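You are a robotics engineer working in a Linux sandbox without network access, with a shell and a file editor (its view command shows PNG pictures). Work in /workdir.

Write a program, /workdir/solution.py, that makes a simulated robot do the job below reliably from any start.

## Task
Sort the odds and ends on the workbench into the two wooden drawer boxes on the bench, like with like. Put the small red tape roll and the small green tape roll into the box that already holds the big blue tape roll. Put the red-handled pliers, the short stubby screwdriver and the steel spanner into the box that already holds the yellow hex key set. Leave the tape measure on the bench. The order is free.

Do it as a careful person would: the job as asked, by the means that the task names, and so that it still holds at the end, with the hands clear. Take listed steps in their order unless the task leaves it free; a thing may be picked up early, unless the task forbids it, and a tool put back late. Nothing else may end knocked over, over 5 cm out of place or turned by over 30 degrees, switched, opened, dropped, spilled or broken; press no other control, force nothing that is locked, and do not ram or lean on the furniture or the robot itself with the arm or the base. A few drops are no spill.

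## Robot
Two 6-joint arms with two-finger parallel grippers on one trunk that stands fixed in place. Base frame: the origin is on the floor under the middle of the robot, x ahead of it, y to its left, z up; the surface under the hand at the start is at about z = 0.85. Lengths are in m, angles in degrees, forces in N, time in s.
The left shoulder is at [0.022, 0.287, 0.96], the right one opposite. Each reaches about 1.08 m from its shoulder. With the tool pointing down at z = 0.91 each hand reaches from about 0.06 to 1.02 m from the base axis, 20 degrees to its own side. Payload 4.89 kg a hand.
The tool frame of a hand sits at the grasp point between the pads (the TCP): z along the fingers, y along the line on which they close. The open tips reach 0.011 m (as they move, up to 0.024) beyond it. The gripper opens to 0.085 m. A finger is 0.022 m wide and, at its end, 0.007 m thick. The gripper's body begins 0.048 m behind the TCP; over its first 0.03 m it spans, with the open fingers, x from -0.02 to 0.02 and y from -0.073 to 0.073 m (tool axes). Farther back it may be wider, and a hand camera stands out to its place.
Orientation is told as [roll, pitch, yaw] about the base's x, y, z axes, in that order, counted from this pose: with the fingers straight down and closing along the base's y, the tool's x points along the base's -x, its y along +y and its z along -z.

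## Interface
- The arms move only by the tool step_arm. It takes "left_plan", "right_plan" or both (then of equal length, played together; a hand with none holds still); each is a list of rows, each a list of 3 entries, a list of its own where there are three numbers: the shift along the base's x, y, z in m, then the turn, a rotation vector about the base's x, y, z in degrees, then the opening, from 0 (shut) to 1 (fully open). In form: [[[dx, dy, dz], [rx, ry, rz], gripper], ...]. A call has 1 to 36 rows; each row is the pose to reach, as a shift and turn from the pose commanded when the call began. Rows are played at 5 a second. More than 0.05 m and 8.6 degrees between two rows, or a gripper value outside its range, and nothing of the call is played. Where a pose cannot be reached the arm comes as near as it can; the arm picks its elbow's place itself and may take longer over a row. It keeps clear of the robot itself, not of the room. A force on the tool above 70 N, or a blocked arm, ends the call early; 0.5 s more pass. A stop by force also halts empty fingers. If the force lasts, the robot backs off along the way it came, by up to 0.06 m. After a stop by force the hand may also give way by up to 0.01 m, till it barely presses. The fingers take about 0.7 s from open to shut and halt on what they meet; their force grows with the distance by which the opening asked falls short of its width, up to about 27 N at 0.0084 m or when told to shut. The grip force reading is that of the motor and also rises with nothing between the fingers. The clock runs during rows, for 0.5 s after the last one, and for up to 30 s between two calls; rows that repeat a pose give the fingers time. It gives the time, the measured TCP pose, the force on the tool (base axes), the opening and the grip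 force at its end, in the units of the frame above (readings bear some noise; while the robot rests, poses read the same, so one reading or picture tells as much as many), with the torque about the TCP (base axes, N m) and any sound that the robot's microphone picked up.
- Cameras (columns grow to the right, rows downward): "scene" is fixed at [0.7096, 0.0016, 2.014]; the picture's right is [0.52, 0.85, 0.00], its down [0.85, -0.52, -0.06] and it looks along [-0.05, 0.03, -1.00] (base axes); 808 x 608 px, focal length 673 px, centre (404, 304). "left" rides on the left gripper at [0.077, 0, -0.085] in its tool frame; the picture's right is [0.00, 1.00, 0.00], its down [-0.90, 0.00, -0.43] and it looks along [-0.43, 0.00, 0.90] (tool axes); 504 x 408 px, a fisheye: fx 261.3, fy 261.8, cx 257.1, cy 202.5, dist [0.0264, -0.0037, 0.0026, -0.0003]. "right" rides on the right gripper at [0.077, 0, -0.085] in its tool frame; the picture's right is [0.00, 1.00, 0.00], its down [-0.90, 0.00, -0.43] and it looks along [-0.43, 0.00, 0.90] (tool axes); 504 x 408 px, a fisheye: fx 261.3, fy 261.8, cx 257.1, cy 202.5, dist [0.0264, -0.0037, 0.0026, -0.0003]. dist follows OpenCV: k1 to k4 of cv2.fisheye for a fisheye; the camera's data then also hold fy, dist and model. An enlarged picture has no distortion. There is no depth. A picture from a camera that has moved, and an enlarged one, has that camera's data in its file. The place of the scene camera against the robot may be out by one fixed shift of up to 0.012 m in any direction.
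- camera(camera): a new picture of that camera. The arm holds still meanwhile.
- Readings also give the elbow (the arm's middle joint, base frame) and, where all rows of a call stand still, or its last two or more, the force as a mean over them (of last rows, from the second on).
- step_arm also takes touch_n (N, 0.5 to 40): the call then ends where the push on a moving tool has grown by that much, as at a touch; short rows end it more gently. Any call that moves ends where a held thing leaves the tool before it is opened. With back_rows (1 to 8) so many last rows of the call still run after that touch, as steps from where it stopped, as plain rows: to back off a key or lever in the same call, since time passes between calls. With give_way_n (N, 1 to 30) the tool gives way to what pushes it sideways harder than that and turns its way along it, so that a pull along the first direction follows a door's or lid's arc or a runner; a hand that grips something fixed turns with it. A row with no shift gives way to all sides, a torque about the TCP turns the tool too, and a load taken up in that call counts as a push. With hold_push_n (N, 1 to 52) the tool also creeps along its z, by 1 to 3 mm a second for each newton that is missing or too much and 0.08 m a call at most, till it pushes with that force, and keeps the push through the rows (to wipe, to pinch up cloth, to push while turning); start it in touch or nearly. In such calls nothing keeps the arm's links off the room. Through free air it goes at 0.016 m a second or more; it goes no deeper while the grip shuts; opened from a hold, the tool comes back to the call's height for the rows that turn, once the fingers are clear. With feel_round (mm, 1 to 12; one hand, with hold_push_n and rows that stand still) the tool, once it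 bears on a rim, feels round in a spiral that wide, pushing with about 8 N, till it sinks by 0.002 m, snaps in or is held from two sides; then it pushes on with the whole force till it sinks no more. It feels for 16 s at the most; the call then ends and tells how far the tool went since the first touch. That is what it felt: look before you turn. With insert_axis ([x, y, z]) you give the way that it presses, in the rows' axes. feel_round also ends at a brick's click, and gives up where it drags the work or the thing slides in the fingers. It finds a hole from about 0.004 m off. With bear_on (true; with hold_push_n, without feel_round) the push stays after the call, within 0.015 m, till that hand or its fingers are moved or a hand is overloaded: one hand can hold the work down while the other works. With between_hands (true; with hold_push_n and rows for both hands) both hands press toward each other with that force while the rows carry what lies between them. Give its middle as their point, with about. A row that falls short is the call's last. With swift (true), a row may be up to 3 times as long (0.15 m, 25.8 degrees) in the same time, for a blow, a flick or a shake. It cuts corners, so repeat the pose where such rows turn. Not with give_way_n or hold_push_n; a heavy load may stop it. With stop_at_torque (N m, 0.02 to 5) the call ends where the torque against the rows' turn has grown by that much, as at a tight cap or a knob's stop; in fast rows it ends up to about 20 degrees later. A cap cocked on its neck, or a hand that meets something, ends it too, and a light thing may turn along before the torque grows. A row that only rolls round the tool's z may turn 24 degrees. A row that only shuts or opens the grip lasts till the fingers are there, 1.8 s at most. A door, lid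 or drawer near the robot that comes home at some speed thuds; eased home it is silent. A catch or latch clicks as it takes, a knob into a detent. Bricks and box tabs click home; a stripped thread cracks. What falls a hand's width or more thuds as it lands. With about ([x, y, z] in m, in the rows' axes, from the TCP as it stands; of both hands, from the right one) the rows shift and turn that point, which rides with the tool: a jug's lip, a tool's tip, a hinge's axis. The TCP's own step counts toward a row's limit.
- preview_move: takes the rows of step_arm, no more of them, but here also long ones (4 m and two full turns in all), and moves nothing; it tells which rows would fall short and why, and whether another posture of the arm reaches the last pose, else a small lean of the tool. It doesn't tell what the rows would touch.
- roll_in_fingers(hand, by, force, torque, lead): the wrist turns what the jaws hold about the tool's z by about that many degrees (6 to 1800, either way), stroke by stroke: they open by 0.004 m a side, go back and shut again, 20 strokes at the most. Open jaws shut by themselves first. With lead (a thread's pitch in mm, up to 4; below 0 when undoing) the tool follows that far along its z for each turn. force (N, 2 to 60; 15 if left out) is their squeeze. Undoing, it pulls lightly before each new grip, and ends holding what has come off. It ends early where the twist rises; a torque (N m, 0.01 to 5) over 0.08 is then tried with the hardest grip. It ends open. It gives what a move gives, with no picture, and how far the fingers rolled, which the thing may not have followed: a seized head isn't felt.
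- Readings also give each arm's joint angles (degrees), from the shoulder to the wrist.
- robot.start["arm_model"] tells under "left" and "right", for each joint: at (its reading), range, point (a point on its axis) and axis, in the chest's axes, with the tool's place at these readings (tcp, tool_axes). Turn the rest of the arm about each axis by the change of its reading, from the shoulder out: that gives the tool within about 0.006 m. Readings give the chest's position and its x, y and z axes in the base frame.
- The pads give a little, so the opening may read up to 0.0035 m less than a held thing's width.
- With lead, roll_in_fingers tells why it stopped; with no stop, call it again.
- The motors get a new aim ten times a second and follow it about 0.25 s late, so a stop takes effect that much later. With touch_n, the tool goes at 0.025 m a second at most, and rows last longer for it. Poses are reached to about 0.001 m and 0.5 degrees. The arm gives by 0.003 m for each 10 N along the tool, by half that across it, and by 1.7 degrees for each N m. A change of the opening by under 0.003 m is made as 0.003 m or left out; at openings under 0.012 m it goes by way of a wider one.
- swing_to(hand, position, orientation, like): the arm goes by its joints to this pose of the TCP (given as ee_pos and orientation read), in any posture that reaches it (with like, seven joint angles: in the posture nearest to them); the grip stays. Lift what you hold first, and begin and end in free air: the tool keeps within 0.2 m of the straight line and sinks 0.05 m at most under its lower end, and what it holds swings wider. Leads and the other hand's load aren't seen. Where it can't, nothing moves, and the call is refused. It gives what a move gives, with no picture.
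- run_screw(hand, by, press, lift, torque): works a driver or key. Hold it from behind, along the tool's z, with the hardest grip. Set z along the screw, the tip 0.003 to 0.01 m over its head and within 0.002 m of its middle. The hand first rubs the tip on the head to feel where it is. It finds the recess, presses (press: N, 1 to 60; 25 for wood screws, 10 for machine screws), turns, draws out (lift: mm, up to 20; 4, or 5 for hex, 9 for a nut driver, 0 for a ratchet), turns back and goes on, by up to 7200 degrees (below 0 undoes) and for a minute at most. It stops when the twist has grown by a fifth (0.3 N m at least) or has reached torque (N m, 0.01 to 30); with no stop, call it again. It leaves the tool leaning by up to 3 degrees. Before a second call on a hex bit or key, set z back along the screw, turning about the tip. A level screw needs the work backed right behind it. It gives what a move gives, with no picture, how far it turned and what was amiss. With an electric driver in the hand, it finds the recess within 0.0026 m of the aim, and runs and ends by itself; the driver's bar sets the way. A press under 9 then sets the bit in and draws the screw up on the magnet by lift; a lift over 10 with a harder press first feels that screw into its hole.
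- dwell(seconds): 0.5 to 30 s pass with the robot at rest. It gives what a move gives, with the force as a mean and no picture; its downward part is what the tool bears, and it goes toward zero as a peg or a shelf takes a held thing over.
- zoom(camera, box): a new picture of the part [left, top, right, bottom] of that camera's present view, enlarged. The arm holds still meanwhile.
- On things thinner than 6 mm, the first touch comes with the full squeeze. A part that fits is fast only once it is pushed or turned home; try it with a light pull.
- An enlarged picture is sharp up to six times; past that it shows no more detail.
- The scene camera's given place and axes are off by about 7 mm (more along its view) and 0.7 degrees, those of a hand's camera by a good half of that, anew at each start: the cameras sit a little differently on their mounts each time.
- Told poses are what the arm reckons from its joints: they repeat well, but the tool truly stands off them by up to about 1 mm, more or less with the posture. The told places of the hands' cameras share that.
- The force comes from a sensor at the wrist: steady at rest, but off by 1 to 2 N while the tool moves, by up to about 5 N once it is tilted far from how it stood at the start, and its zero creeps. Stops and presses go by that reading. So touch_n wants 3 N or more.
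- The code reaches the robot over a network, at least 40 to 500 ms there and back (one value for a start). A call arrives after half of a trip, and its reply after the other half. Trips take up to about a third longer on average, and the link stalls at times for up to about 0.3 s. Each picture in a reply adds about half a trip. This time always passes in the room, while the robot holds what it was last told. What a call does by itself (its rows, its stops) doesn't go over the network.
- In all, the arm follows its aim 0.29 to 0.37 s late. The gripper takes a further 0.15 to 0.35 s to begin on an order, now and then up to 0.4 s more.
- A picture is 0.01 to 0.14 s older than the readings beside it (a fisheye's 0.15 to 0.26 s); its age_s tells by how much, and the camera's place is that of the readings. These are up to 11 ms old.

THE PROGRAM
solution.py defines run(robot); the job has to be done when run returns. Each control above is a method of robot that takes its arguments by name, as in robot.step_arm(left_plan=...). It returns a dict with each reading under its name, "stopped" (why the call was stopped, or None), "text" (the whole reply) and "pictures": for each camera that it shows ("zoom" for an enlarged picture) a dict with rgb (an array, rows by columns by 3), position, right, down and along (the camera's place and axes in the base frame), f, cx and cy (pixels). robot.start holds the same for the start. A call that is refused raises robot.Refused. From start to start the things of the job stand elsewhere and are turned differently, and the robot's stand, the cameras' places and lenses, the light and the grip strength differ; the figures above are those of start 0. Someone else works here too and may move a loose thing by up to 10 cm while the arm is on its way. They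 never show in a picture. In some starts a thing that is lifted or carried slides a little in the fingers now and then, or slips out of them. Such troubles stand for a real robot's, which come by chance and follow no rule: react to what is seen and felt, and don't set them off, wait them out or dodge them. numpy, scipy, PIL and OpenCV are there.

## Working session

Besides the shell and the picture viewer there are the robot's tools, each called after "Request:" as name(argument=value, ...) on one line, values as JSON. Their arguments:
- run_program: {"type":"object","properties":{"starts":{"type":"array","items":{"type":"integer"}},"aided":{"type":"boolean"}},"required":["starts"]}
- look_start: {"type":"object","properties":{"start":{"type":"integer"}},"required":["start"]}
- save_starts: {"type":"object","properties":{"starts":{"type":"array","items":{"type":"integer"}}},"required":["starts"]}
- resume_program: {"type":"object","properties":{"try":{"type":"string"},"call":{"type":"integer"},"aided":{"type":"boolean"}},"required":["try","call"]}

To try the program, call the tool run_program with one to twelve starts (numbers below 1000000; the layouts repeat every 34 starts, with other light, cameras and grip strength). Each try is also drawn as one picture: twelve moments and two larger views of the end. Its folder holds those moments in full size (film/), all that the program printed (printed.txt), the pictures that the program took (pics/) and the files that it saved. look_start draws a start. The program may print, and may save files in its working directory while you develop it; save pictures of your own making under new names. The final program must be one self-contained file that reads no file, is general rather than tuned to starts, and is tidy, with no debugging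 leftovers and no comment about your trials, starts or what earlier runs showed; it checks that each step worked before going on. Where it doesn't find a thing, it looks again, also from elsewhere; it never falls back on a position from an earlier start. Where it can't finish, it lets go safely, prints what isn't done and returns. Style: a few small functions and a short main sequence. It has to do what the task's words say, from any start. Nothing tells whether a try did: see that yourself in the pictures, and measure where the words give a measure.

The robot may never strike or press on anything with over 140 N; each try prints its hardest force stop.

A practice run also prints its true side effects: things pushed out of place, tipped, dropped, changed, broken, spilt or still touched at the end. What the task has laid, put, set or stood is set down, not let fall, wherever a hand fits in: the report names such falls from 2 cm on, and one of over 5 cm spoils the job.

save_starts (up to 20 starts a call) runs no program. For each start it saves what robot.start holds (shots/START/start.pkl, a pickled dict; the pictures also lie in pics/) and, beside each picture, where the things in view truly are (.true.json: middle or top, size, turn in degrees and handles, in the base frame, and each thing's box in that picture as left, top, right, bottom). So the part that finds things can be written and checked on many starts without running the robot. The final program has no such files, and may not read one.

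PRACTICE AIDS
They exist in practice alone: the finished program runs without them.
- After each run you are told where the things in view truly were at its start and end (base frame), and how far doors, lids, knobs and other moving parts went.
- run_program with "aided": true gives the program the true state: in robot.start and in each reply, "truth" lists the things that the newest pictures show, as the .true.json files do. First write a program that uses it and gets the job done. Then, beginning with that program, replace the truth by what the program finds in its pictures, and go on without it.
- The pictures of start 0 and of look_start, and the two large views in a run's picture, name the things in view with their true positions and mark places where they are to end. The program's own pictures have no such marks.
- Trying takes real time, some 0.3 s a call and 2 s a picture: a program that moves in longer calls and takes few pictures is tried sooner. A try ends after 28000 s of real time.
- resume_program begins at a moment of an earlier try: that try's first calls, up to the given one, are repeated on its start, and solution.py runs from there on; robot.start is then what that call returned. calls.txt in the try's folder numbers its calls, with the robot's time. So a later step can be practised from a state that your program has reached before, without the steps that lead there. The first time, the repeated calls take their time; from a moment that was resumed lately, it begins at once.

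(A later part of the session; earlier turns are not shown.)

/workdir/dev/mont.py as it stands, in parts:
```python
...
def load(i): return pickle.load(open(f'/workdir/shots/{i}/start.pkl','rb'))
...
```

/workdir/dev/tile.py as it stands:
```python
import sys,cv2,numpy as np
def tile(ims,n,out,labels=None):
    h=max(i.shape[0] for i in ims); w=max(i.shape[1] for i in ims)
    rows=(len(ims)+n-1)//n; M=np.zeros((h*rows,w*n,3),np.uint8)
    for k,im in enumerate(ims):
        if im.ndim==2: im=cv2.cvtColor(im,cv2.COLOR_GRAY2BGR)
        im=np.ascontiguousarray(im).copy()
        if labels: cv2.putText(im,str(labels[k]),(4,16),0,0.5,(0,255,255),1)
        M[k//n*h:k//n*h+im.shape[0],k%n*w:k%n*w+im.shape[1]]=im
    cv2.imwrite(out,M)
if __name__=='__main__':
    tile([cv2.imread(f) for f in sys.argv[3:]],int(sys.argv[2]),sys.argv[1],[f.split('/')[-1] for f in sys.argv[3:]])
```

View /workdir/dev/a.png

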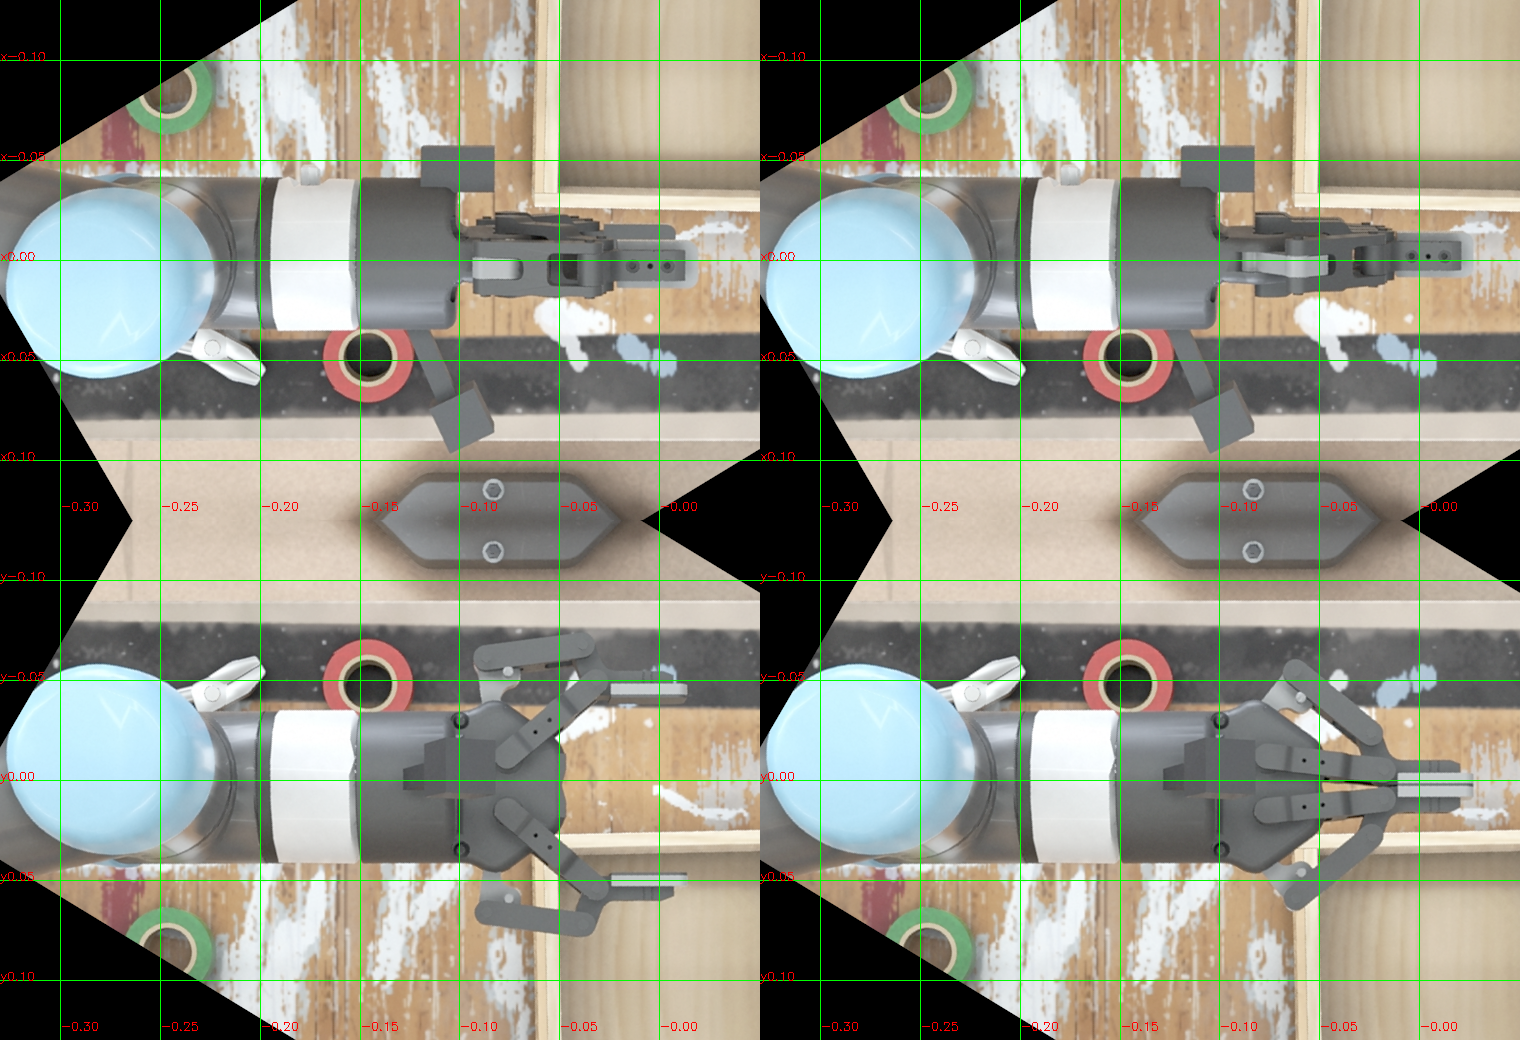

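```bash
cd /workdir; cat > solution.py <<'E'
import numpy as np, pickle, time
from scipy.spatial.transform import Rotation as Rot
def run(robot):
    out=[]
    def shot(h,boxes):
        r=robot.camera(camera=h); out.append(r['pictures'][h])
        for b in boxes:
            r=robot.zoom(camera=h,box=b); p=r['pictures']['zoom']; out.append(p); print(b,r['text'],p['f'],p['cx'],p['cy'],p['along'],p['rgb'].shape)
    robot.swing_to(hand='left',position=[0.35,0.30,1.25],orientation=[0,0,0])
    robot.swing_to(hand='right',position=[0.62,-0.3,1.17],orientation=[0,-10,0])
    shot('right',[[0,0,504,408],[100,0,404,300],[0,50,200,250]])
    robot.swing_to(hand='right',position=[0.60,-0.2,1.1],orientation=[0,-45,0])
    shot('right',[[100,0,404,300]])
    robot.swing_to(hand='right',position=[0.40,-0.4,1.25],orientation=[0,0,0])
    robot.swing_to(hand='left',position=[0.65,0.15,1.25],orientation=[0,-10,0])
    shot('left',[[100,0,404,300]])
    robot.swing_to(hand='left',position=[0.65,0.1,1.15],orientation=[0,-45,90])
    shot('left',[])
    robot.swing_to(hand='left',position=[0.7,0.1,1.1],orientation=[0,-45,-70])
    shot('left',[])
    pickle.dump(out,open('views.pkl','wb'))
E
```

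```text
(no output)
```

Request:
run_program(starts=[0])

```text
start 0: the program ran to its end; ended at 22 s after 17 calls; force stops 0; side effects: none; picture: runs/004_start0/film.png
truly, at the start (base frame, m): insulating tape middle [0.513, -0.092, 0.859], turned -43.0 degrees; drawer box middle [0.781, 0.344, 0.89], turned -90.0 degrees; insulating tape middle [0.7, -0.232, 0.859], turned -82.0 degrees; pliers middle [0.549, -0.237, 0.858], turned 121.0 degrees; drawer box middle [0.783, 0.128, 0.89], turned -89.0 degrees; stubby screwdriver middle [0.809, -0.393, 0.866], turned 9.0 degrees; spanner middle [0.825, -0.256, 0.854], turned -72.0 degrees; tape measure middle [0.69, -0.34, 0.883], turned -90.0 degrees; hex key set middle [0.883, 0.128, 0.87], turned -90.0 degrees
truly, at the end (base frame, m): insulating tape middle [0.513, -0.092, 0.859], turned -43.0 degrees; drawer box middle [0.781, 0.344, 0.89], turned -90.0 degrees; insulating tape middle [0.7, -0.232, 0.859], turned -82.0 degrees; pliers middle [0.549, -0.237, 0.858], turned 121.0 degrees; drawer box middle [0.783, 0.128, 0.89], turned -89.0 degrees; stubby screwdriver middle [0.809, -0.393, 0.866], turned 9.0 degrees; spanner middle [0.825, -0.256, 0.854], turned -72.0 degrees; hex key set middle [0.883, 0.128, 0.87], turned -90.0 degrees; masking tape middle [0.861, 0.344, 0.868], turned -90.0 degrees
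[0, 0, 504, 408] 0.45 times; it has an f, cx and cy of its own 117.5 251.8 251.8 [ 0.5808  0.0043 -0.8141] (504, 504, 3)
[100, 0, 404, 300] 1.15 times; it has an f, cx and cy of its own 301.8 263.0 354.4 [ 0.5809  0.0043 -0.8141] (504, 504, 3)
[0, 50, 200, 250] 1.28 times; it has an f, cx and cy of its own 334.9 578.9 378.3 [ 0.5808  0.0043 -0.8141] (504, 504, 3)
[100, 0, 404, 300] 1.15 times; it has an f, cx and cy of its own 301.8 263.0 354.4 [ 0.9423  0.0013 -0.3347] (504, 504, 3)
[100, 0, 404, 300] 1.15 times; it has an f, cx and cy of its own 301.8 263.0 354.4 [ 0.5789  0.0034 -0.8154] (504, 504, 3)
```

```bash
cd /workdir; D=$(ls -d runs/* | tail -1); cat $D/printed.txt; python3 dev/tile.py dev/a.png 4 $(ls $D/pics/*.png | grep -v /000_)
```

```text
[0, 0, 504, 408] 0.45 times; it has an f, cx and cy of its own 117.5 251.8 251.8 [ 0.5808  0.0043 -0.8141] (504, 504, 3)
[100, 0, 404, 300] 1.15 times; it has an f, cx and cy of its own 301.8 263.0 354.4 [ 0.5809  0.0043 -0.8141] (504, 504, 3)
[0, 50, 200, 250] 1.28 times; it has an f, cx and cy of its own 334.9 578.9 378.3 [ 0.5808  0.0043 -0.8141] (504, 504, 3)
[100, 0, 404, 300] 1.15 times; it has an f, cx and cy of its own 301.8 263.0 354.4 [ 0.9423  0.0013 -0.3347] (504, 504, 3)
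[100, 0, 404, 300] 1.15 times; it has an f, cx and cy of its own 301.8 263.0 354.4 [ 0.5789  0.0034 -0.8154] (504, 504, 3)
```

View /workdir/dev/a.png

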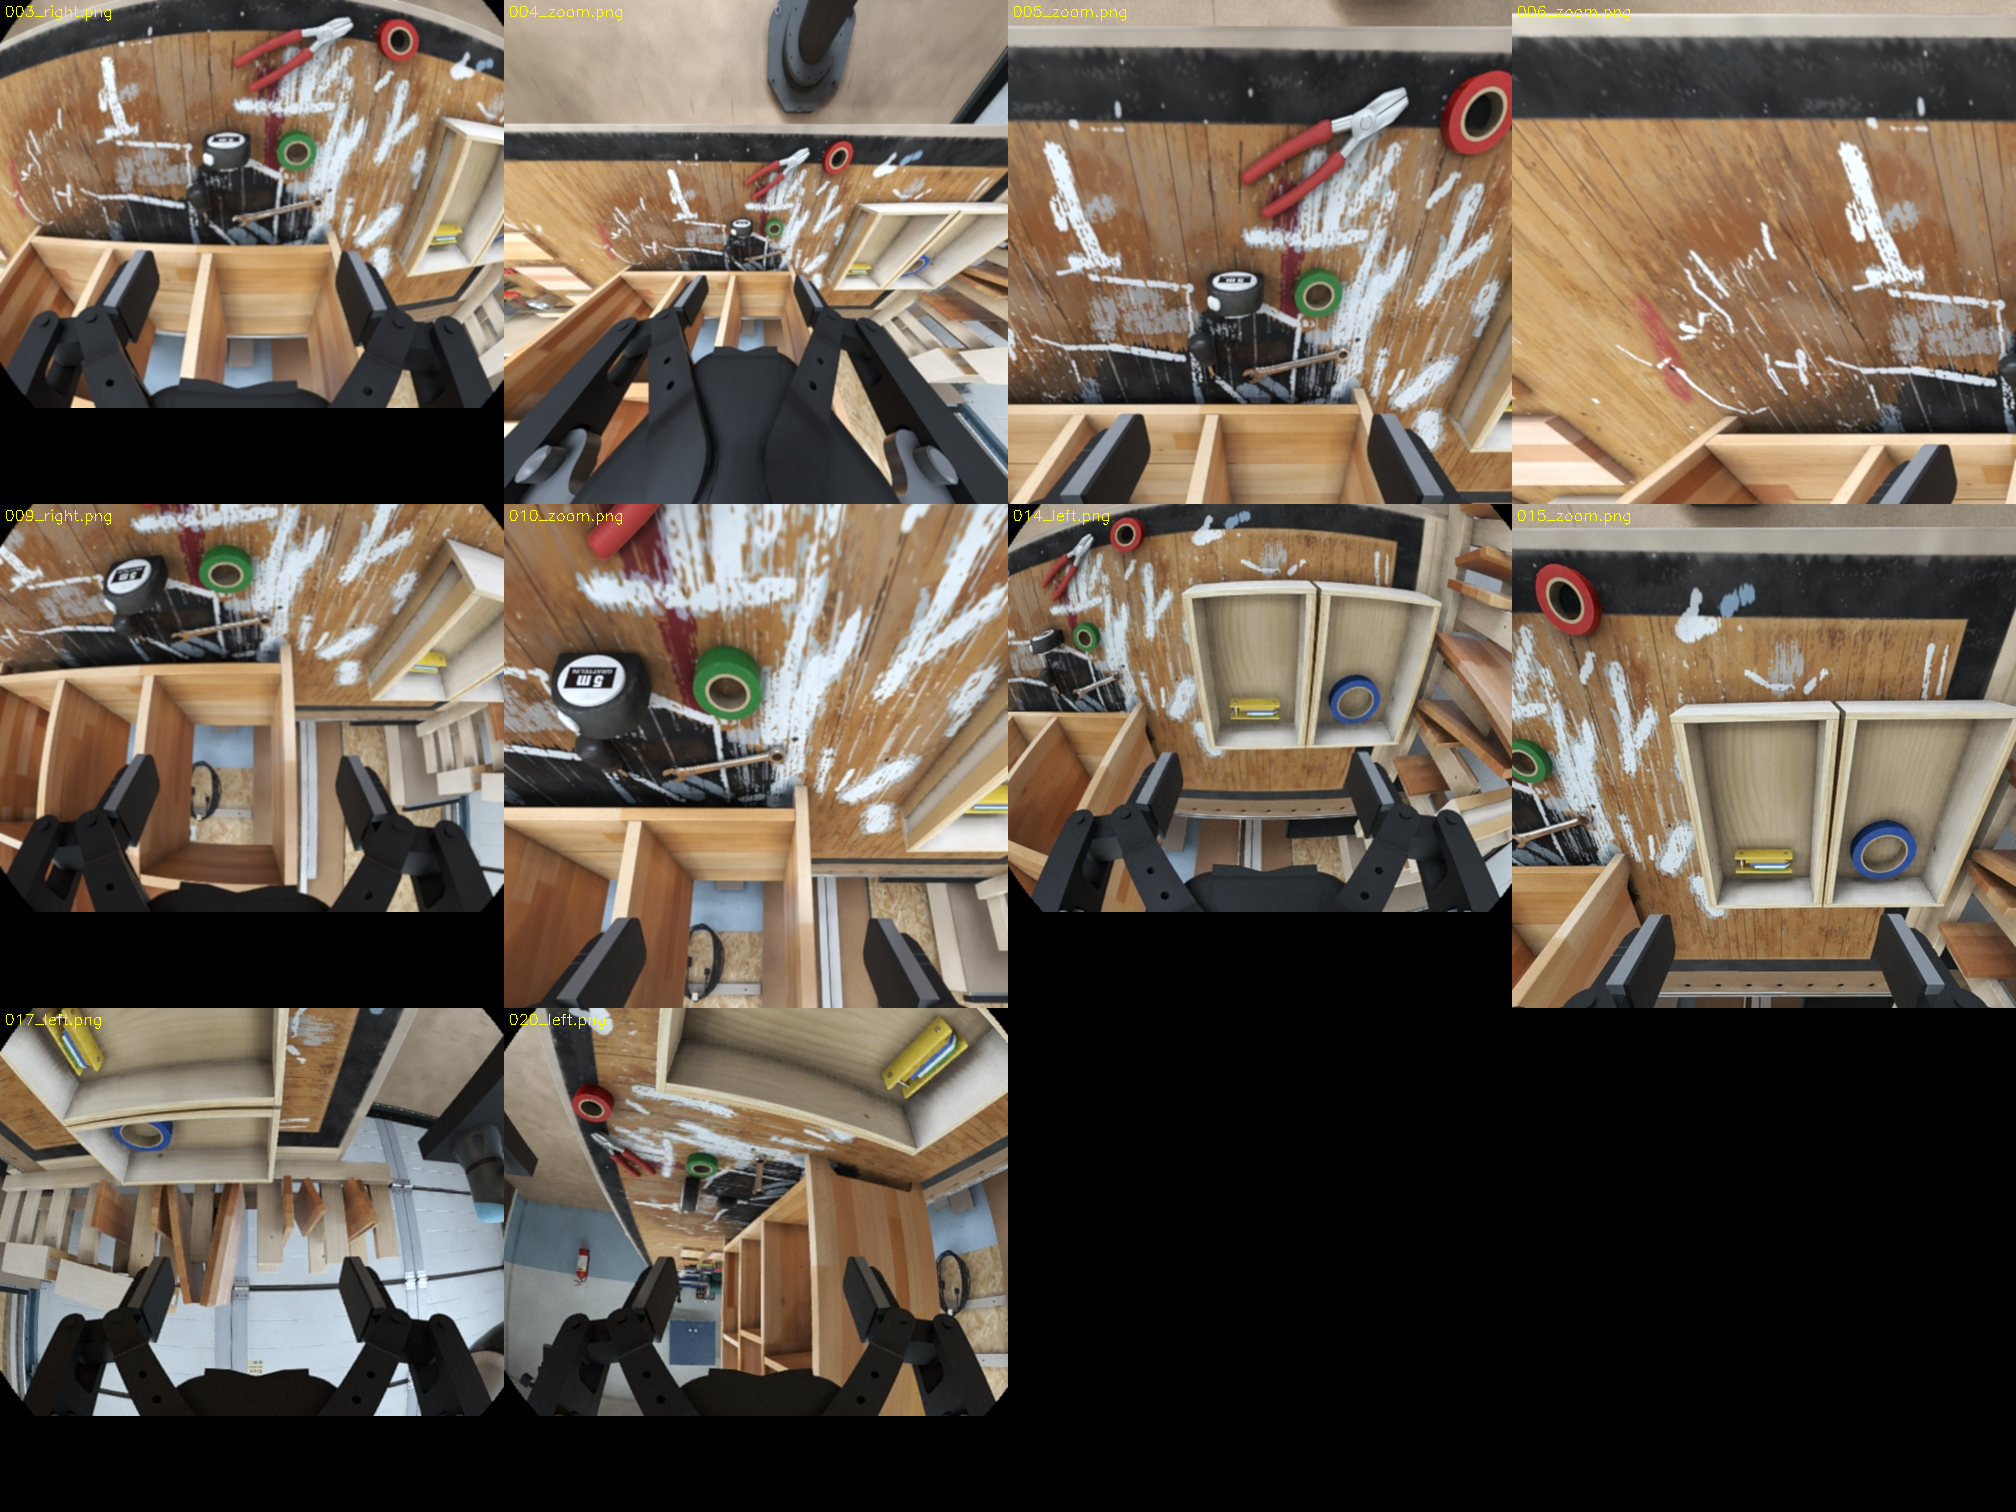

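```bash
cd /workdir; cat > dev/geo.py <<'E'
import numpy as np,cv2
def project(p,X):
    d=np.asarray(X,float)-p['position']; x,y,z=d@p['right'],d@p['down'],d@p['along']
    if 'dist' in p:
        r=np.hypot(x,y)+1e-9; t=np.arctan2(r,z); k=p['dist']; td=t*(1+k[0]*t**2+k[1]*t**4+k[2]*t**6+k[3]*t**8)
        return p['cx']+p['f']*td*x/r,p['cy']+p['fy']*td*y/r
    z=np.where(z>1e-3,z,np.nan)
    return p['cx']+p['f']*x/z,p['cy']+p['f']*y/z
def rect(p,o,a,b,ra,rb,s,grid=None):
    A,B=np.meshgrid(np.arange(*ra,s),np.arange(*rb,s))
    X=np.array(o)+A[...,None]*np.array(a)+B[...,None]*np.array(b)
    u,v=project(p,X)
    im=cv2.remap(np.ascontiguousarray(p['rgb'][:,:,::-1]),np.nan_to_num(u,nan=-1).astype('f4'),np.nan_to_num(v,nan=-1).astype('f4'),cv2.INTER_CUBIC)
    if grid:
        for t in np.arange(np.ceil(ra[0]/grid)*grid,ra[1],grid):
            c=int(round((t-ra[0])/s)); cv2.line(im,(c,0),(c,5000),(0,255,0),1); cv2.putText(im,f'{t:.2f}',(c,30),0,0.4,(255,0,0))
        for t in np.arange(np.ceil(rb[0]/grid)*grid,rb[1],grid):
            c=int(round((t-rb[0])/s)); cv2.line(im,(0,c),(5000,c),(0,255,0),1); cv2.putText(im,f'{t:.2f}',(0,c),0,0.4,(255,0,0))
    return im
E
cat > dev/t.py <<'E'
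import sys,pickle; sys.path.insert(0,'dev'); from geo import *; from tile import tile
V=pickle.load(open('runs/004_start0/views.pkl','rb'))
ims=[rect(V[i],[0.878,0,0],[0,1,0],[0,0,-1],(-0.75,-0.05),(-1.25,-0.8),0.001,0.05) for i in (0,4,9)]
ims.append(rect(V[8],[0,0.476,0],[1,0,0],[0,0,-1],(0.35,1.05),(-1.25,-0.8),0.001,0.05))
tile(ims,2,'dev/a.png')
E
python3 dev/t.py
```

```text
(no output)
```

View /workdir/dev/a.png

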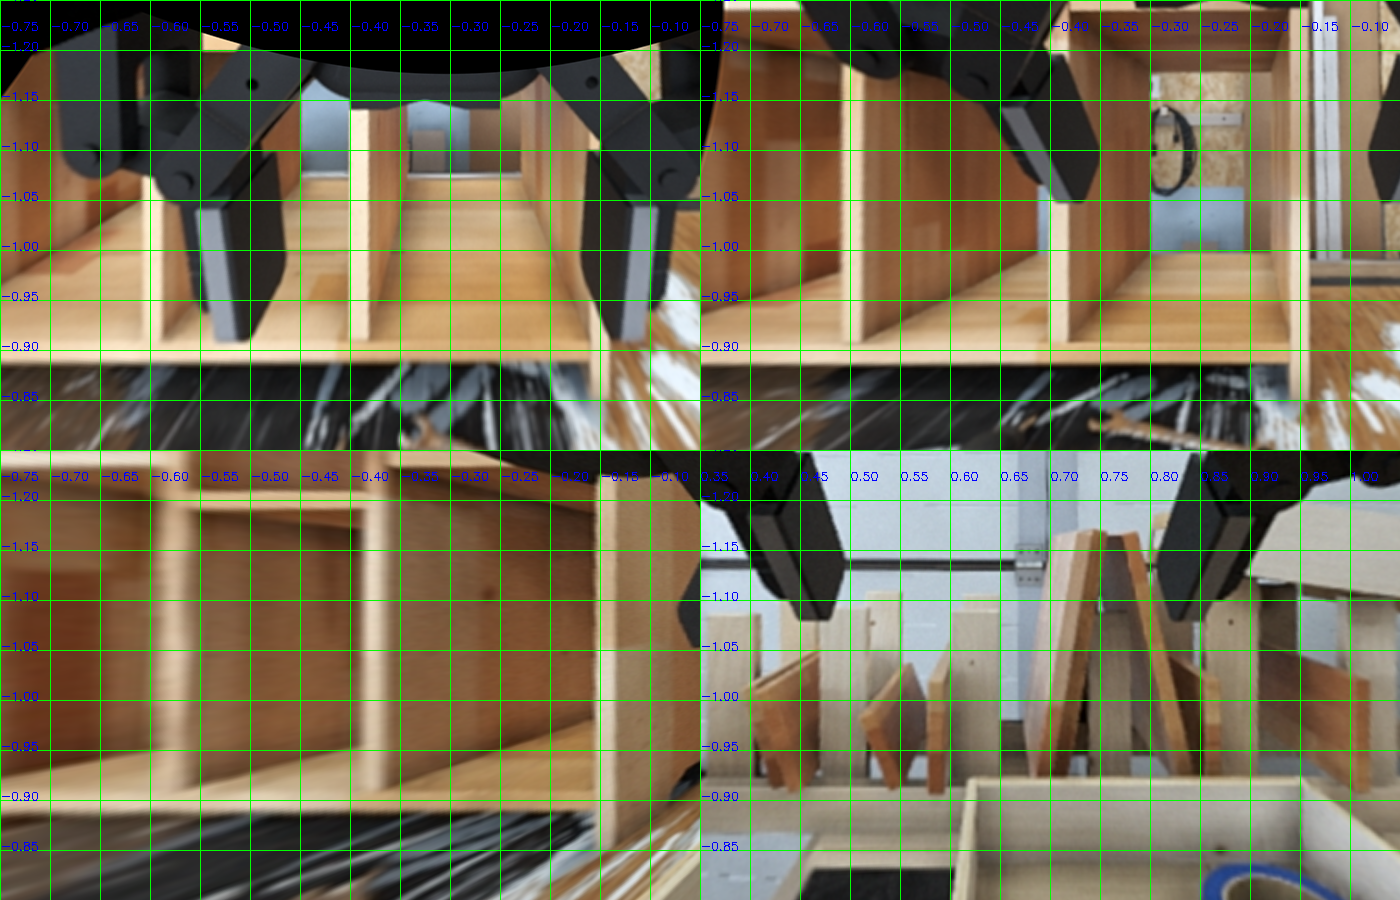

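```bash
cd /workdir; cat > solution.py <<'E'
import numpy as np, pickle
from scipy.spatial.transform import Rotation as Rot
def turn(p):
    p=np.asarray(p,float); z=np.zeros_like(p[...,0])
    return Rot.from_rotvec(np.stack([p[...,3],p[...,4],z],-1),degrees=True)*Rot.from_rotvec(np.stack([z,z,p[...,5]],-1),degrees=True)
class Arm:
    def __init__(s,robot,name): s.robot,s.name=robot,name; s.read(robot.start)
    def read(s,r):
        R=Rot.from_euler('xyz',r[s.name+'_orientation'],degrees=True)
        z=R.apply([0,0,1.]); ax=np.array([-z[1],z[0],0]); n=np.linalg.norm(ax); t=ax/max(n,1e-9)*np.degrees(np.arctan2(n,z[2]))
        yaw=(Rot.from_rotvec(t,degrees=True).inv()*R).as_rotvec(degrees=True)[2]
        s.pose=np.r_[r[s.name+'_ee_pos'],t[:2],yaw]; s.r=r
    def go(s,goal):
        d=np.array(goal)-s.pose
        n=int(max(np.linalg.norm(d[:3])/0.045,np.linalg.norm(d[3:])/8))+1
        path=s.pose+np.outer(np.arange(1,n+1)/n,d)
        for k in range(0,n,20):
            P=path[k:k+20]; rv=(turn(P)*turn(s.pose).inv()).as_rotvec(degrees=True)
            rows=[[list(p[:3]-s.pose[:3]),list(v),1.0] for p,v in zip(P,rv)]
            rows+=rows[-1:]*2
            r=s.robot.step_arm(**{s.name+'_plan':rows}); s.read(r)
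            if r['stopped']: print('stopped',r['stopped'])
        e=s.pose-goal
        if np.abs(e[:3]).max()>0.002: print('off',goal,e)
def run(robot):
    L,R=Arm(robot,'left'),Arm(robot,'right'); out=[]; truth=[robot.start['truth']]
    def shot(a,pose,tag,box=(132,50,382,300)):
        a.go(pose); r=robot.zoom(camera=a.name,box=list(box)); p=r['pictures']['zoom']; p.update(hand=a.name,pose=a.pose.copy(),tag=tag,truth=r['truth']); out.append(p)
    L.go([0.40,0.38,1.25,0,0,0])
    for p in ([.54,-.5,1.1,0,0,0],[.54,-.3,1.1,0,0,0],[.54,-.1,1.1,0,0,0],[.54,.08,1.1,0,0,0],[.68,-.06,1.1,0,-8,0],[.68,-.22,1.1,0,-8,0],[.68,-.38,1.1,0,-8,0],[.68,-.54,1.1,0,-8,0],[.66,-.40,1.1,0,0,80],[.66,-.28,1.1,0,0,-80]):
        shot(R,p,'survey')
    R.go([.45,-.45,1.15,0,0,0])
    for p in ([.62,.26,1.2,0,-8,0],[.70,.2,1.2,0,-8,0],[.68,.04,1.18,0,-8,0],[.55,.0,1.12,0,0,0],[.6,.0,1.12,0,0,-80]):
        shot(L,p,'survey')
    pickle.dump(out,open('views.pkl','wb'))
E
```

```text
(no output)
```

Request:
run_program(starts=[0,1,2,4], aided=true)

```text
start 0: the program ran to its end; ended at 51 s after 33 calls; force stops 0; side effects: none; picture: runs/005_start0/film.png
truly, at the start (base frame, m): insulating tape middle [0.513, -0.092, 0.859], turned -43.0 degrees; drawer box middle [0.781, 0.344, 0.89], turned -90.0 degrees; insulating tape middle [0.7, -0.232, 0.859], turned -82.0 degrees; pliers middle [0.549, -0.237, 0.858], turned 121.0 degrees; drawer box middle [0.783, 0.128, 0.89], turned -89.0 degrees; stubby screwdriver middle [0.809, -0.393, 0.866], turned 9.0 degrees; spanner middle [0.825, -0.256, 0.854], turned -72.0 degrees; tape measure middle [0.69, -0.34, 0.883], turned -90.0 degrees; hex key set middle [0.883, 0.128, 0.87], turned -90.0 degrees
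truly, at the end (base frame, m): insulating tape middle [0.513, -0.092, 0.859], turned -43.0 degrees; drawer box middle [0.781, 0.344, 0.89], turned -90.0 degrees; insulating tape middle [0.7, -0.232, 0.859], turned -82.0 degrees; pliers middle [0.549, -0.237, 0.858], turned 121.0 degrees; drawer box middle [0.783, 0.128, 0.89], turned -89.0 degrees; stubby screwdriver middle [0.809, -0.393, 0.866], turned 9.0 degrees; spanner middle [0.825, -0.256, 0.854], turned -72.0 degrees; tape measure middle [0.69, -0.34, 0.883], turned -90.0 degrees; hex key set middle [0.883, 0.128, 0.87], turned -90.0 degrees

start 1: the program ran to its end; ended at 50 s after 32 calls; force stops 0; side effects: none; picture: runs/005_start1/film.png
truly, at the start (base frame, m): insulating tape middle [0.502, -0.027, 0.859], turned -172.0 degrees; drawer box middle [0.731, 0.244, 0.89], turned -90.0 degrees; insulating tape middle [0.71, -0.152, 0.859], turned -133.0 degrees; pliers middle [0.508, -0.309, 0.858], turned 55.0 degrees; drawer box middle [0.733, 0.028, 0.89], turned -89.0 degrees; stubby screwdriver middle [0.64, -0.328, 0.866], turned -137.0 degrees; spanner middle [0.752, -0.314, 0.854], turned -65.0 degrees; tape measure middle [0.64, -0.44, 0.883], turned -90.0 degrees
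truly, at the end (base frame, m): insulating tape middle [0.502, -0.027, 0.859], turned -172.0 degrees; drawer box middle [0.731, 0.244, 0.89], turned -90.0 degrees; insulating tape middle [0.71, -0.152, 0.859], turned -133.0 degrees; pliers middle [0.508, -0.309, 0.858], turned 55.0 degrees; drawer box middle [0.733, 0.028, 0.89], turned -89.0 degrees; stubby screwdriver middle [0.64, -0.328, 0.866], turned -137.0 degrees; spanner middle [0.752, -0.314, 0.854], turned -65.0 degrees; tape measure middle [0.64, -0.44, 0.883], turned -90.0 degrees; hex key set middle [0.833, 0.028, 0.87], turned -90.0 degrees; masking tape middle [0.811, 0.244, 0.868], turned -90.0 degrees

start 2: the program ran to its end; ended at 47 s after 32 calls; force stops 0; side effects: none; picture: runs/005_start2/film.png
truly, at the start (base frame, m): insulating tape middle [0.497, -0.064, 0.859], turned 99.0 degrees; drawer box middle [0.731, 0.344, 0.89], turned -90.0 degrees; insulating tape middle [0.511, 0.077, 0.859], turned 123.0 degrees; pliers middle [0.508, -0.31, 0.858], turned 105.0 degrees; drawer box middle [0.733, 0.128, 0.89], turned -89.0 degrees; stubby screwdriver middle [0.691, -0.27, 0.866], turned 94.0 degrees; spanner middle [0.639, -0.151, 0.854], turned 170.0 degrees; tape measure middle [0.64, -0.34, 0.883], turned -90.0 degrees; beech cabinet middle [0.995, -0.496, 1.18], turned -90.0 degrees
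truly, at the end (base frame, m): insulating tape middle [0.497, -0.064, 0.859], turned 99.0 degrees; drawer box middle [0.731, 0.344, 0.89], turned -90.0 degrees; insulating tape middle [0.511, 0.077, 0.859], turned 123.0 degrees; pliers middle [0.508, -0.31, 0.858], turned 105.0 degrees; drawer box middle [0.733, 0.128, 0.89], turned -89.0 degrees; stubby screwdriver middle [0.691, -0.27, 0.866], turned 94.0 degrees; spanner middle [0.639, -0.151, 0.854], turned 170.0 degrees; tape measure middle [0.64, -0.34, 0.883], turned -90.0 degrees; hex key set middle [0.833, 0.128, 0.87], turned -90.0 degrees

start 4: the program ran to its end; ended at 45 s after 32 calls; force stops 0; side effects: none; picture: runs/005_start4/film.png
truly, at the start (base frame, m): insulating tape middle [0.74, -0.226, 0.859], turned -101.0 degrees; drawer box middle [0.831, 0.294, 0.89], turned -90.0 degrees; insulating tape middle [0.827, -0.102, 0.859], turned -11.0 degrees; pliers middle [0.613, -0.381, 0.858], turned 17.0 degrees; drawer box middle [0.833, 0.078, 0.89], turned -89.0 degrees; stubby screwdriver middle [0.599, -0.201, 0.866], turned -136.0 degrees; spanner middle [0.828, -0.362, 0.854], turned -79.0 degrees; tape measure middle [0.74, -0.39, 0.883], turned -90.0 degrees
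truly, at the end (base frame, m): insulating tape middle [0.74, -0.226, 0.859], turned -101.0 degrees; drawer box middle [0.831, 0.294, 0.89], turned -90.0 degrees; insulating tape middle [0.827, -0.102, 0.859], turned -11.0 degrees; pliers middle [0.613, -0.381, 0.858], turned 17.0 degrees; drawer box middle [0.833, 0.078, 0.89], turned -89.0 degrees; stubby screwdriver middle [0.599, -0.201, 0.866], turned -136.0 degrees; spanner middle [0.828, -0.362, 0.854], turned -79.0 degrees; tape measure middle [0.74, -0.39, 0.883], turned -90.0 degrees; hex key set middle [0.933, 0.078, 0.87], turned -90.0 degrees
```

```bash
cd /workdir; ls runs; cat runs/00[5-8]*/printed.txt; D=$(ls -d runs/* | tail -3|head -1);  python3 dev/tile.py dev/a.png 4 $(ls $D/pics/*.png | grep -v /000_)
```

```text
002_start0
003_start0
004_start0
005_start0
005_start1
005_start2
005_start4
```

View /workdir/dev/a.png

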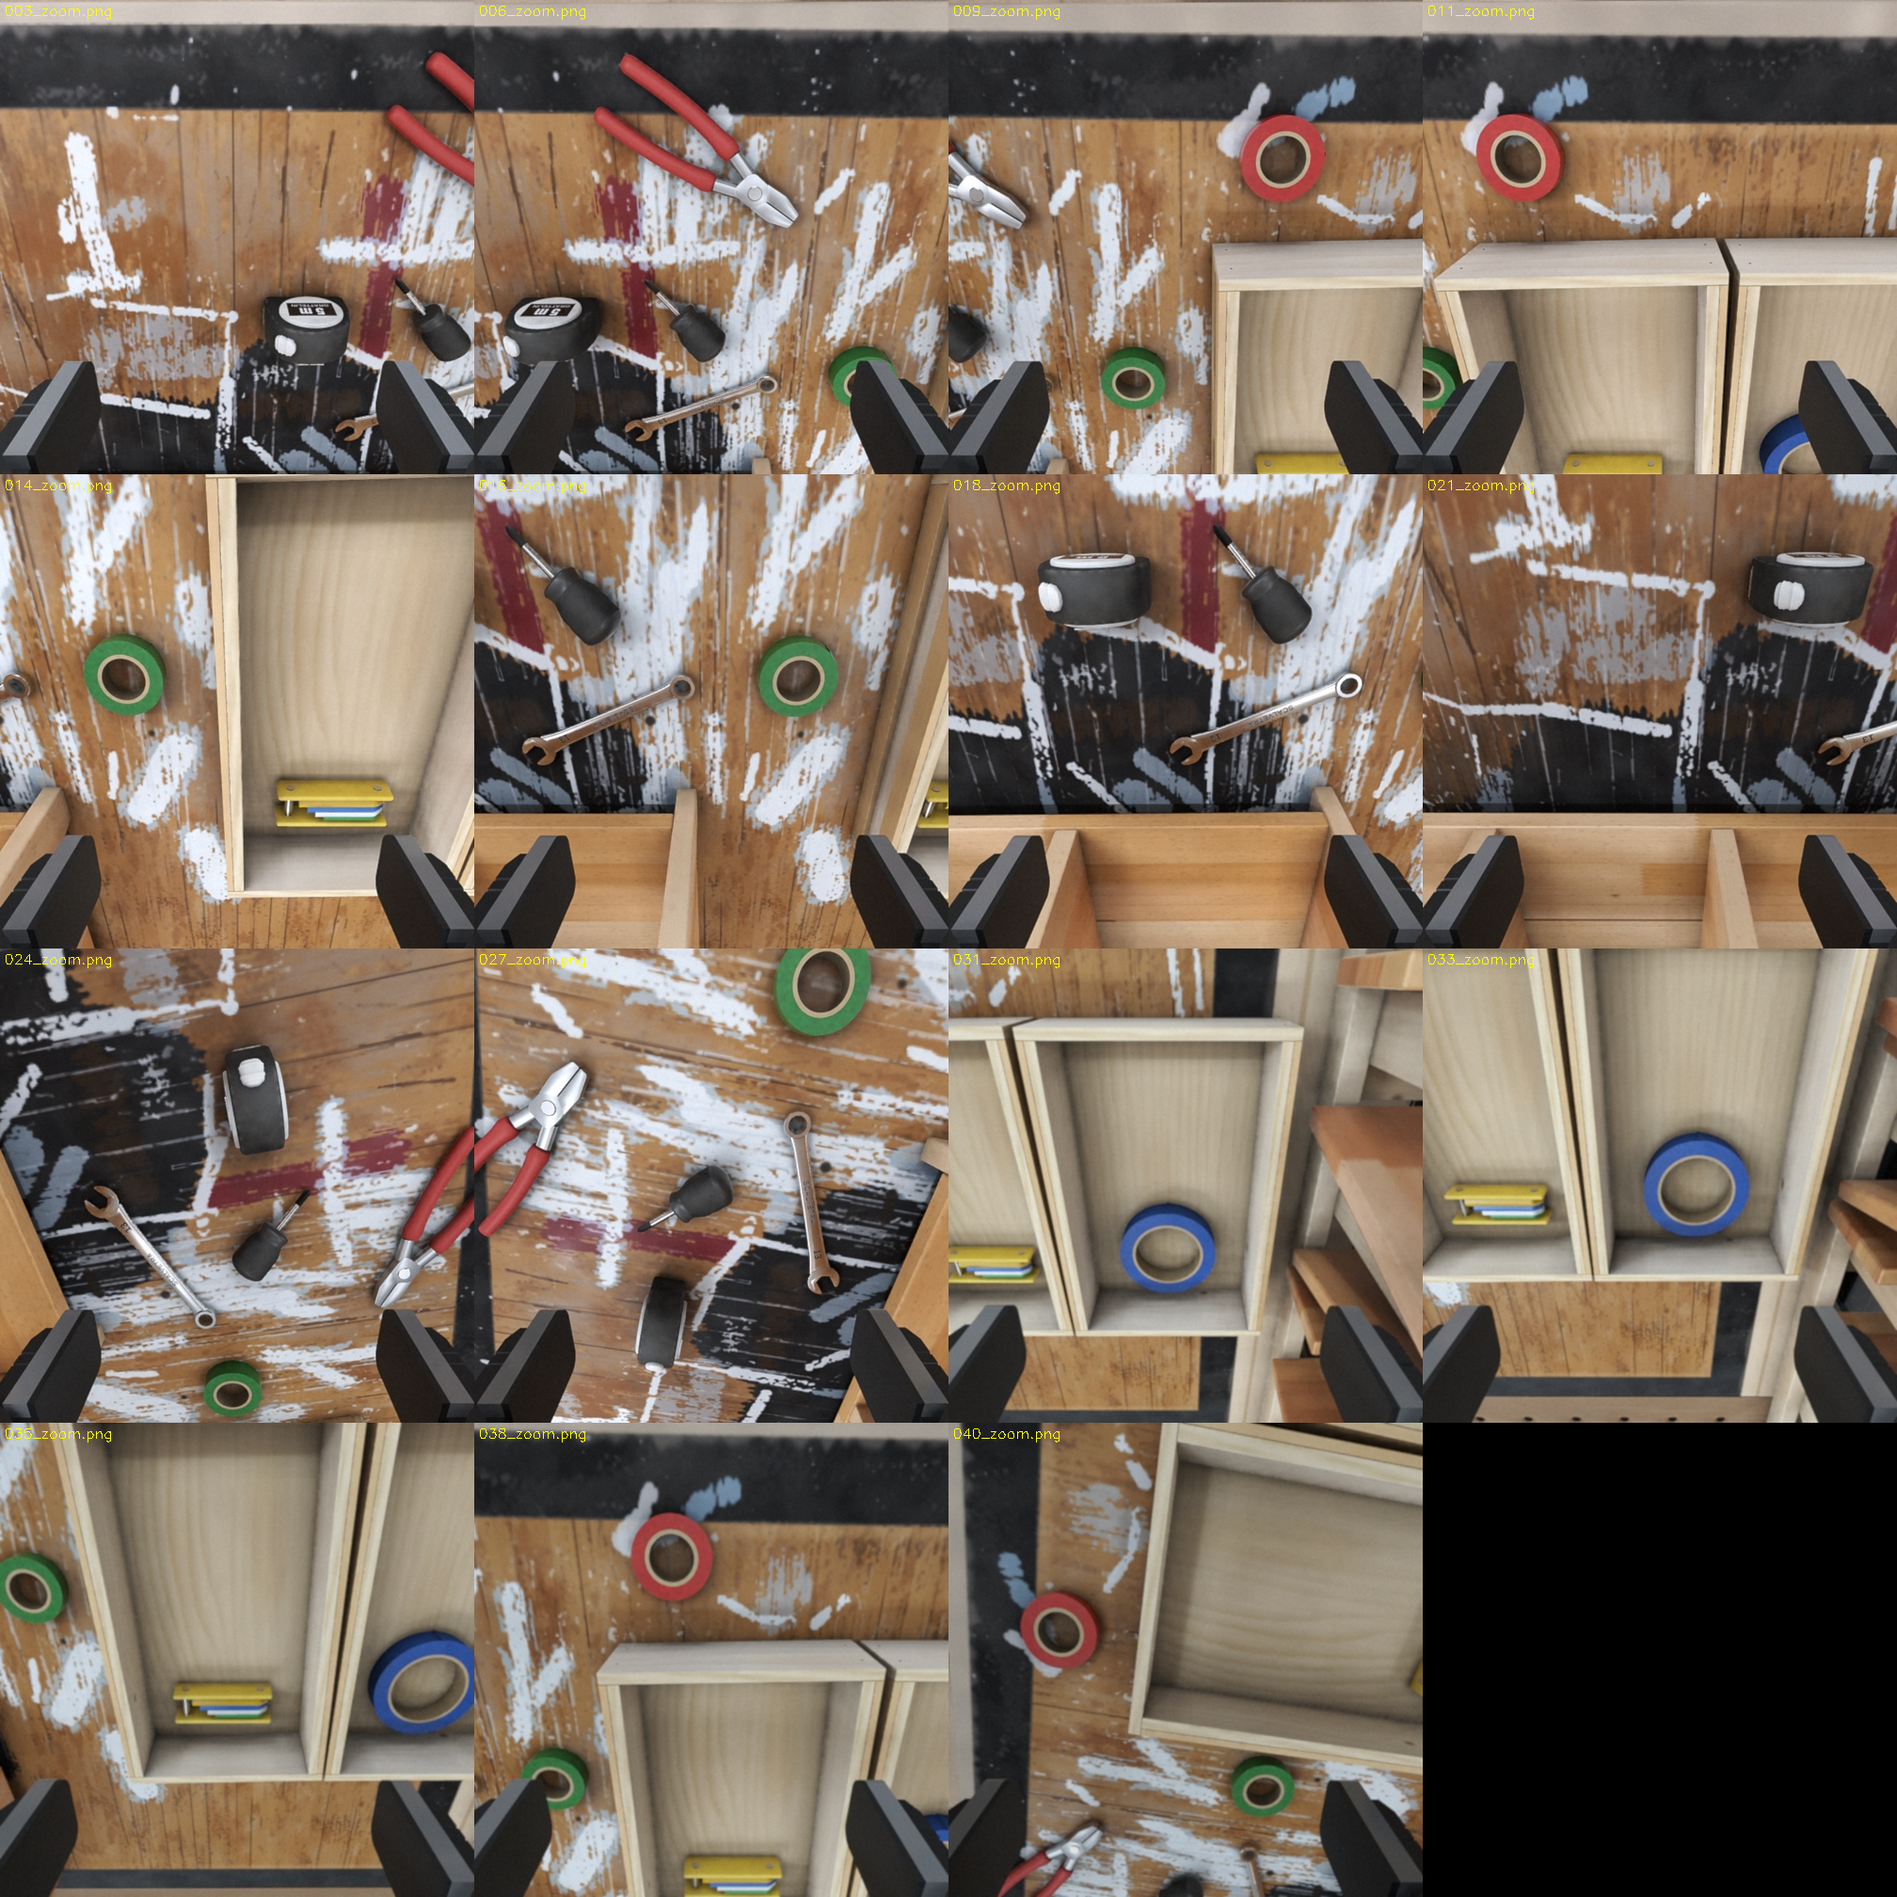

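```bash
cd /workdir; cat > dev/vis.py <<'E'
import numpy as np, cv2, pickle, itertools, glob
from scipy.spatial.transform import Rotation as Rot
from scipy.optimize import least_squares
BENCH=0.85
class View:
    def __init__(s,p):
        s.rgb=p['rgb']; s.told=np.array([p['right'],p['down'],p['along']]).T; s.at=np.array(p['position'])
        s.K=np.array([[p['f'],0,p['cx']],[0,p['f'],p['cy']],[0,0,1]]); s.mount=np.zeros(6); s.p=p
        v,u=np.indices(s.rgb.shape[:2]); r,d=(u-p['cx'])/p['f'],(v-p['cy'])/p['f']
        s.clear=((d<0.14)|(np.abs(r)<0.27)&(d<0.7)).astype('f4')
    def H(s,z,mount=None):
        m=s.mount if mount is None else mount
        axes=s.told@Rot.from_rotvec(m[3:]).as_matrix(); pos=s.at+s.told@m[:3]
        K=s.K.copy(); K[:2,2]-=0.5
        return K@axes.T@np.c_[np.eye(3)[:,:2],[0,0,z]-pos]
    def top(s,z,area,step=0.001):
        x0,y0,x1,y1=area; size=(round((x1-x0)/step),round((y1-y0)/step))
        M=s.H(z)@np.array([[step,0,x0],[0,step,y0],[0,0,1]])
        fl=cv2.INTER_LINEAR|cv2.WARP_INVERSE_MAP
        return cv2.warpPerspective(s.rgb,M,size,flags=fl,borderMode=cv2.BORDER_REPLICATE),cv2.warpPerspective(s.clear,M,size,flags=fl)>0.99
AREA=(0.38,-0.72,1.08,0.5)
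def apply(H,P): 
    q=np.c_[P,np.ones(len(P))]@H.T; return q[:,:2]/q[:,2:]
def calibrate(views,verbose=False):
    mount=np.zeros(6)
    for it in range(2):
        tops=[v.top(BENCH,AREA) for v in views]; pairs=[]
        G=[cv2.cvtColor(t[0],cv2.COLOR_RGB2GRAY) for t in tops]
        for i,j in itertools.combinations(range(len(views)),2):
            both=cv2.erode((tops[i][1]&tops[j][1]).astype('u1'),np.ones((21,21)))
            if both.sum()<5000: continue
            p=cv2.goodFeaturesToTrack(G[i],60,0.05,12,mask=both)
            if p is None: continue
            q,ok,_=cv2.calcOpticalFlowPyrLK(G[i],G[j],p,None,winSize=(17,17),maxLevel=2)
            ok=ok.ravel()>0
            pairs.append([(views[k],apply(views[k].H(BENCH),w[ok,0]*0.001+AREA[:2])) for k,w in ((i,p),(j,q))])
        def res(m):
            out=[]
            for (a,p),(b,q) in pairs:
                out.append(apply(np.linalg.inv(a.H(BENCH,m)),p)-apply(np.linalg.inv(b.H(BENCH,m)),q))
            return np.r_[np.concatenate(out).ravel()*1000,m/np.repeat([0.004,0.007],3)*0.5]
        r0=res(mount)
        mount=least_squares(res,mount,loss='cauchy',f_scale=[1.5,0.5][it],x_scale=0.005).x
        for v in views: v.mount=mount
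        if verbose: print(len(r0),np.median(np.abs(r0)).round(2),np.median(np.abs(res(mount))).round(2),(mount[:3]*1000).round(1),np.degrees(mount[3:]).round(2))
    return mount
def load(d):
    P=pickle.load(open(d+'/views.pkl','rb')); return [View(p) for p in P]
E
cat > dev/t.py <<'E'
import sys,time; sys.path.insert(0,'dev'); from vis import *; from tile import tile
ims=[]
for d in sorted(glob.glob('runs/005_*')):
    V=load(d); t=time.time()
    for h in ('right','left'): calibrate([v for v in V if v.p['hand']==h],True)
    print(time.time()-t)
    T=[v.top(0.85,AREA) for v in V]
    im=sum(a*m[...,None].astype('f4') for a,m in T)/np.maximum(1,sum(m*1 for a,m in T))[...,None]
    ims.append(im.astype('u1')[:,:,::-1])
tile(ims[:3],3,'dev/a.png')
E
python3 dev/t.py
```

```text
3796 2.91 0.3 [ 5.4 -2.1  4.2] [-0.18 -0.16 -0.04]
3776 0.31 0.3 [ 5.3 -2.2  4.2] [-0.22 -0.14 -0.03]
782 3.42 0.37 [ 0.5 -2.1 -6.2] [ 0.07 -0.14  0.03]
768 0.37 0.34 [ 0.5 -2.5 -6.5] [ 0.01 -0.13  0.04]
3.188913345336914
3744 1.84 0.33 [ 0.4  0.5 -3.2] [-0.13 -0.24  0.15]
3794 0.34 0.34 [ 0.4  0.6 -3.3] [-0.11 -0.25  0.15]
588 8.74 5.53 [ 3.9 12.7 11.5] [ 1.45  0.08 -0.06]
554 5.2 5.63 [3.9 3.6 4.3] [-0.11  0.06 -0.12]
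3.5736799240112305
3900 1.71 0.27 [-1.6  2.2 -1.1] [-0.04  0.07  0.42]
3918 0.28 0.28 [-1.6  2.2 -1.1] [-0.05  0.08  0.42]
640 4.75 1.84 [ 0.6 -2.3 -2.8] [ 0.22 -0.04  0.18]
636 1.85 1.87 [ 0.3 -3.3 -3.3] [ 0.05 -0.01  0.17]
2.920560836791992
3690 2.1 0.47 [-0.3  3.8  4.3] [ 0.29 -0.02 -0.13]
3630 0.49 0.48 [-0.4  4.1  4.2] [ 0.32  0.   -0.12]
804 1.63 0.18 [-1.4  1.  -5.2] [-0.04  0.05  0.17]
780 0.2 0.18 [-1.3  0.5 -5.4] [-0.12  0.05  0.18]
3.0706727504730225
```

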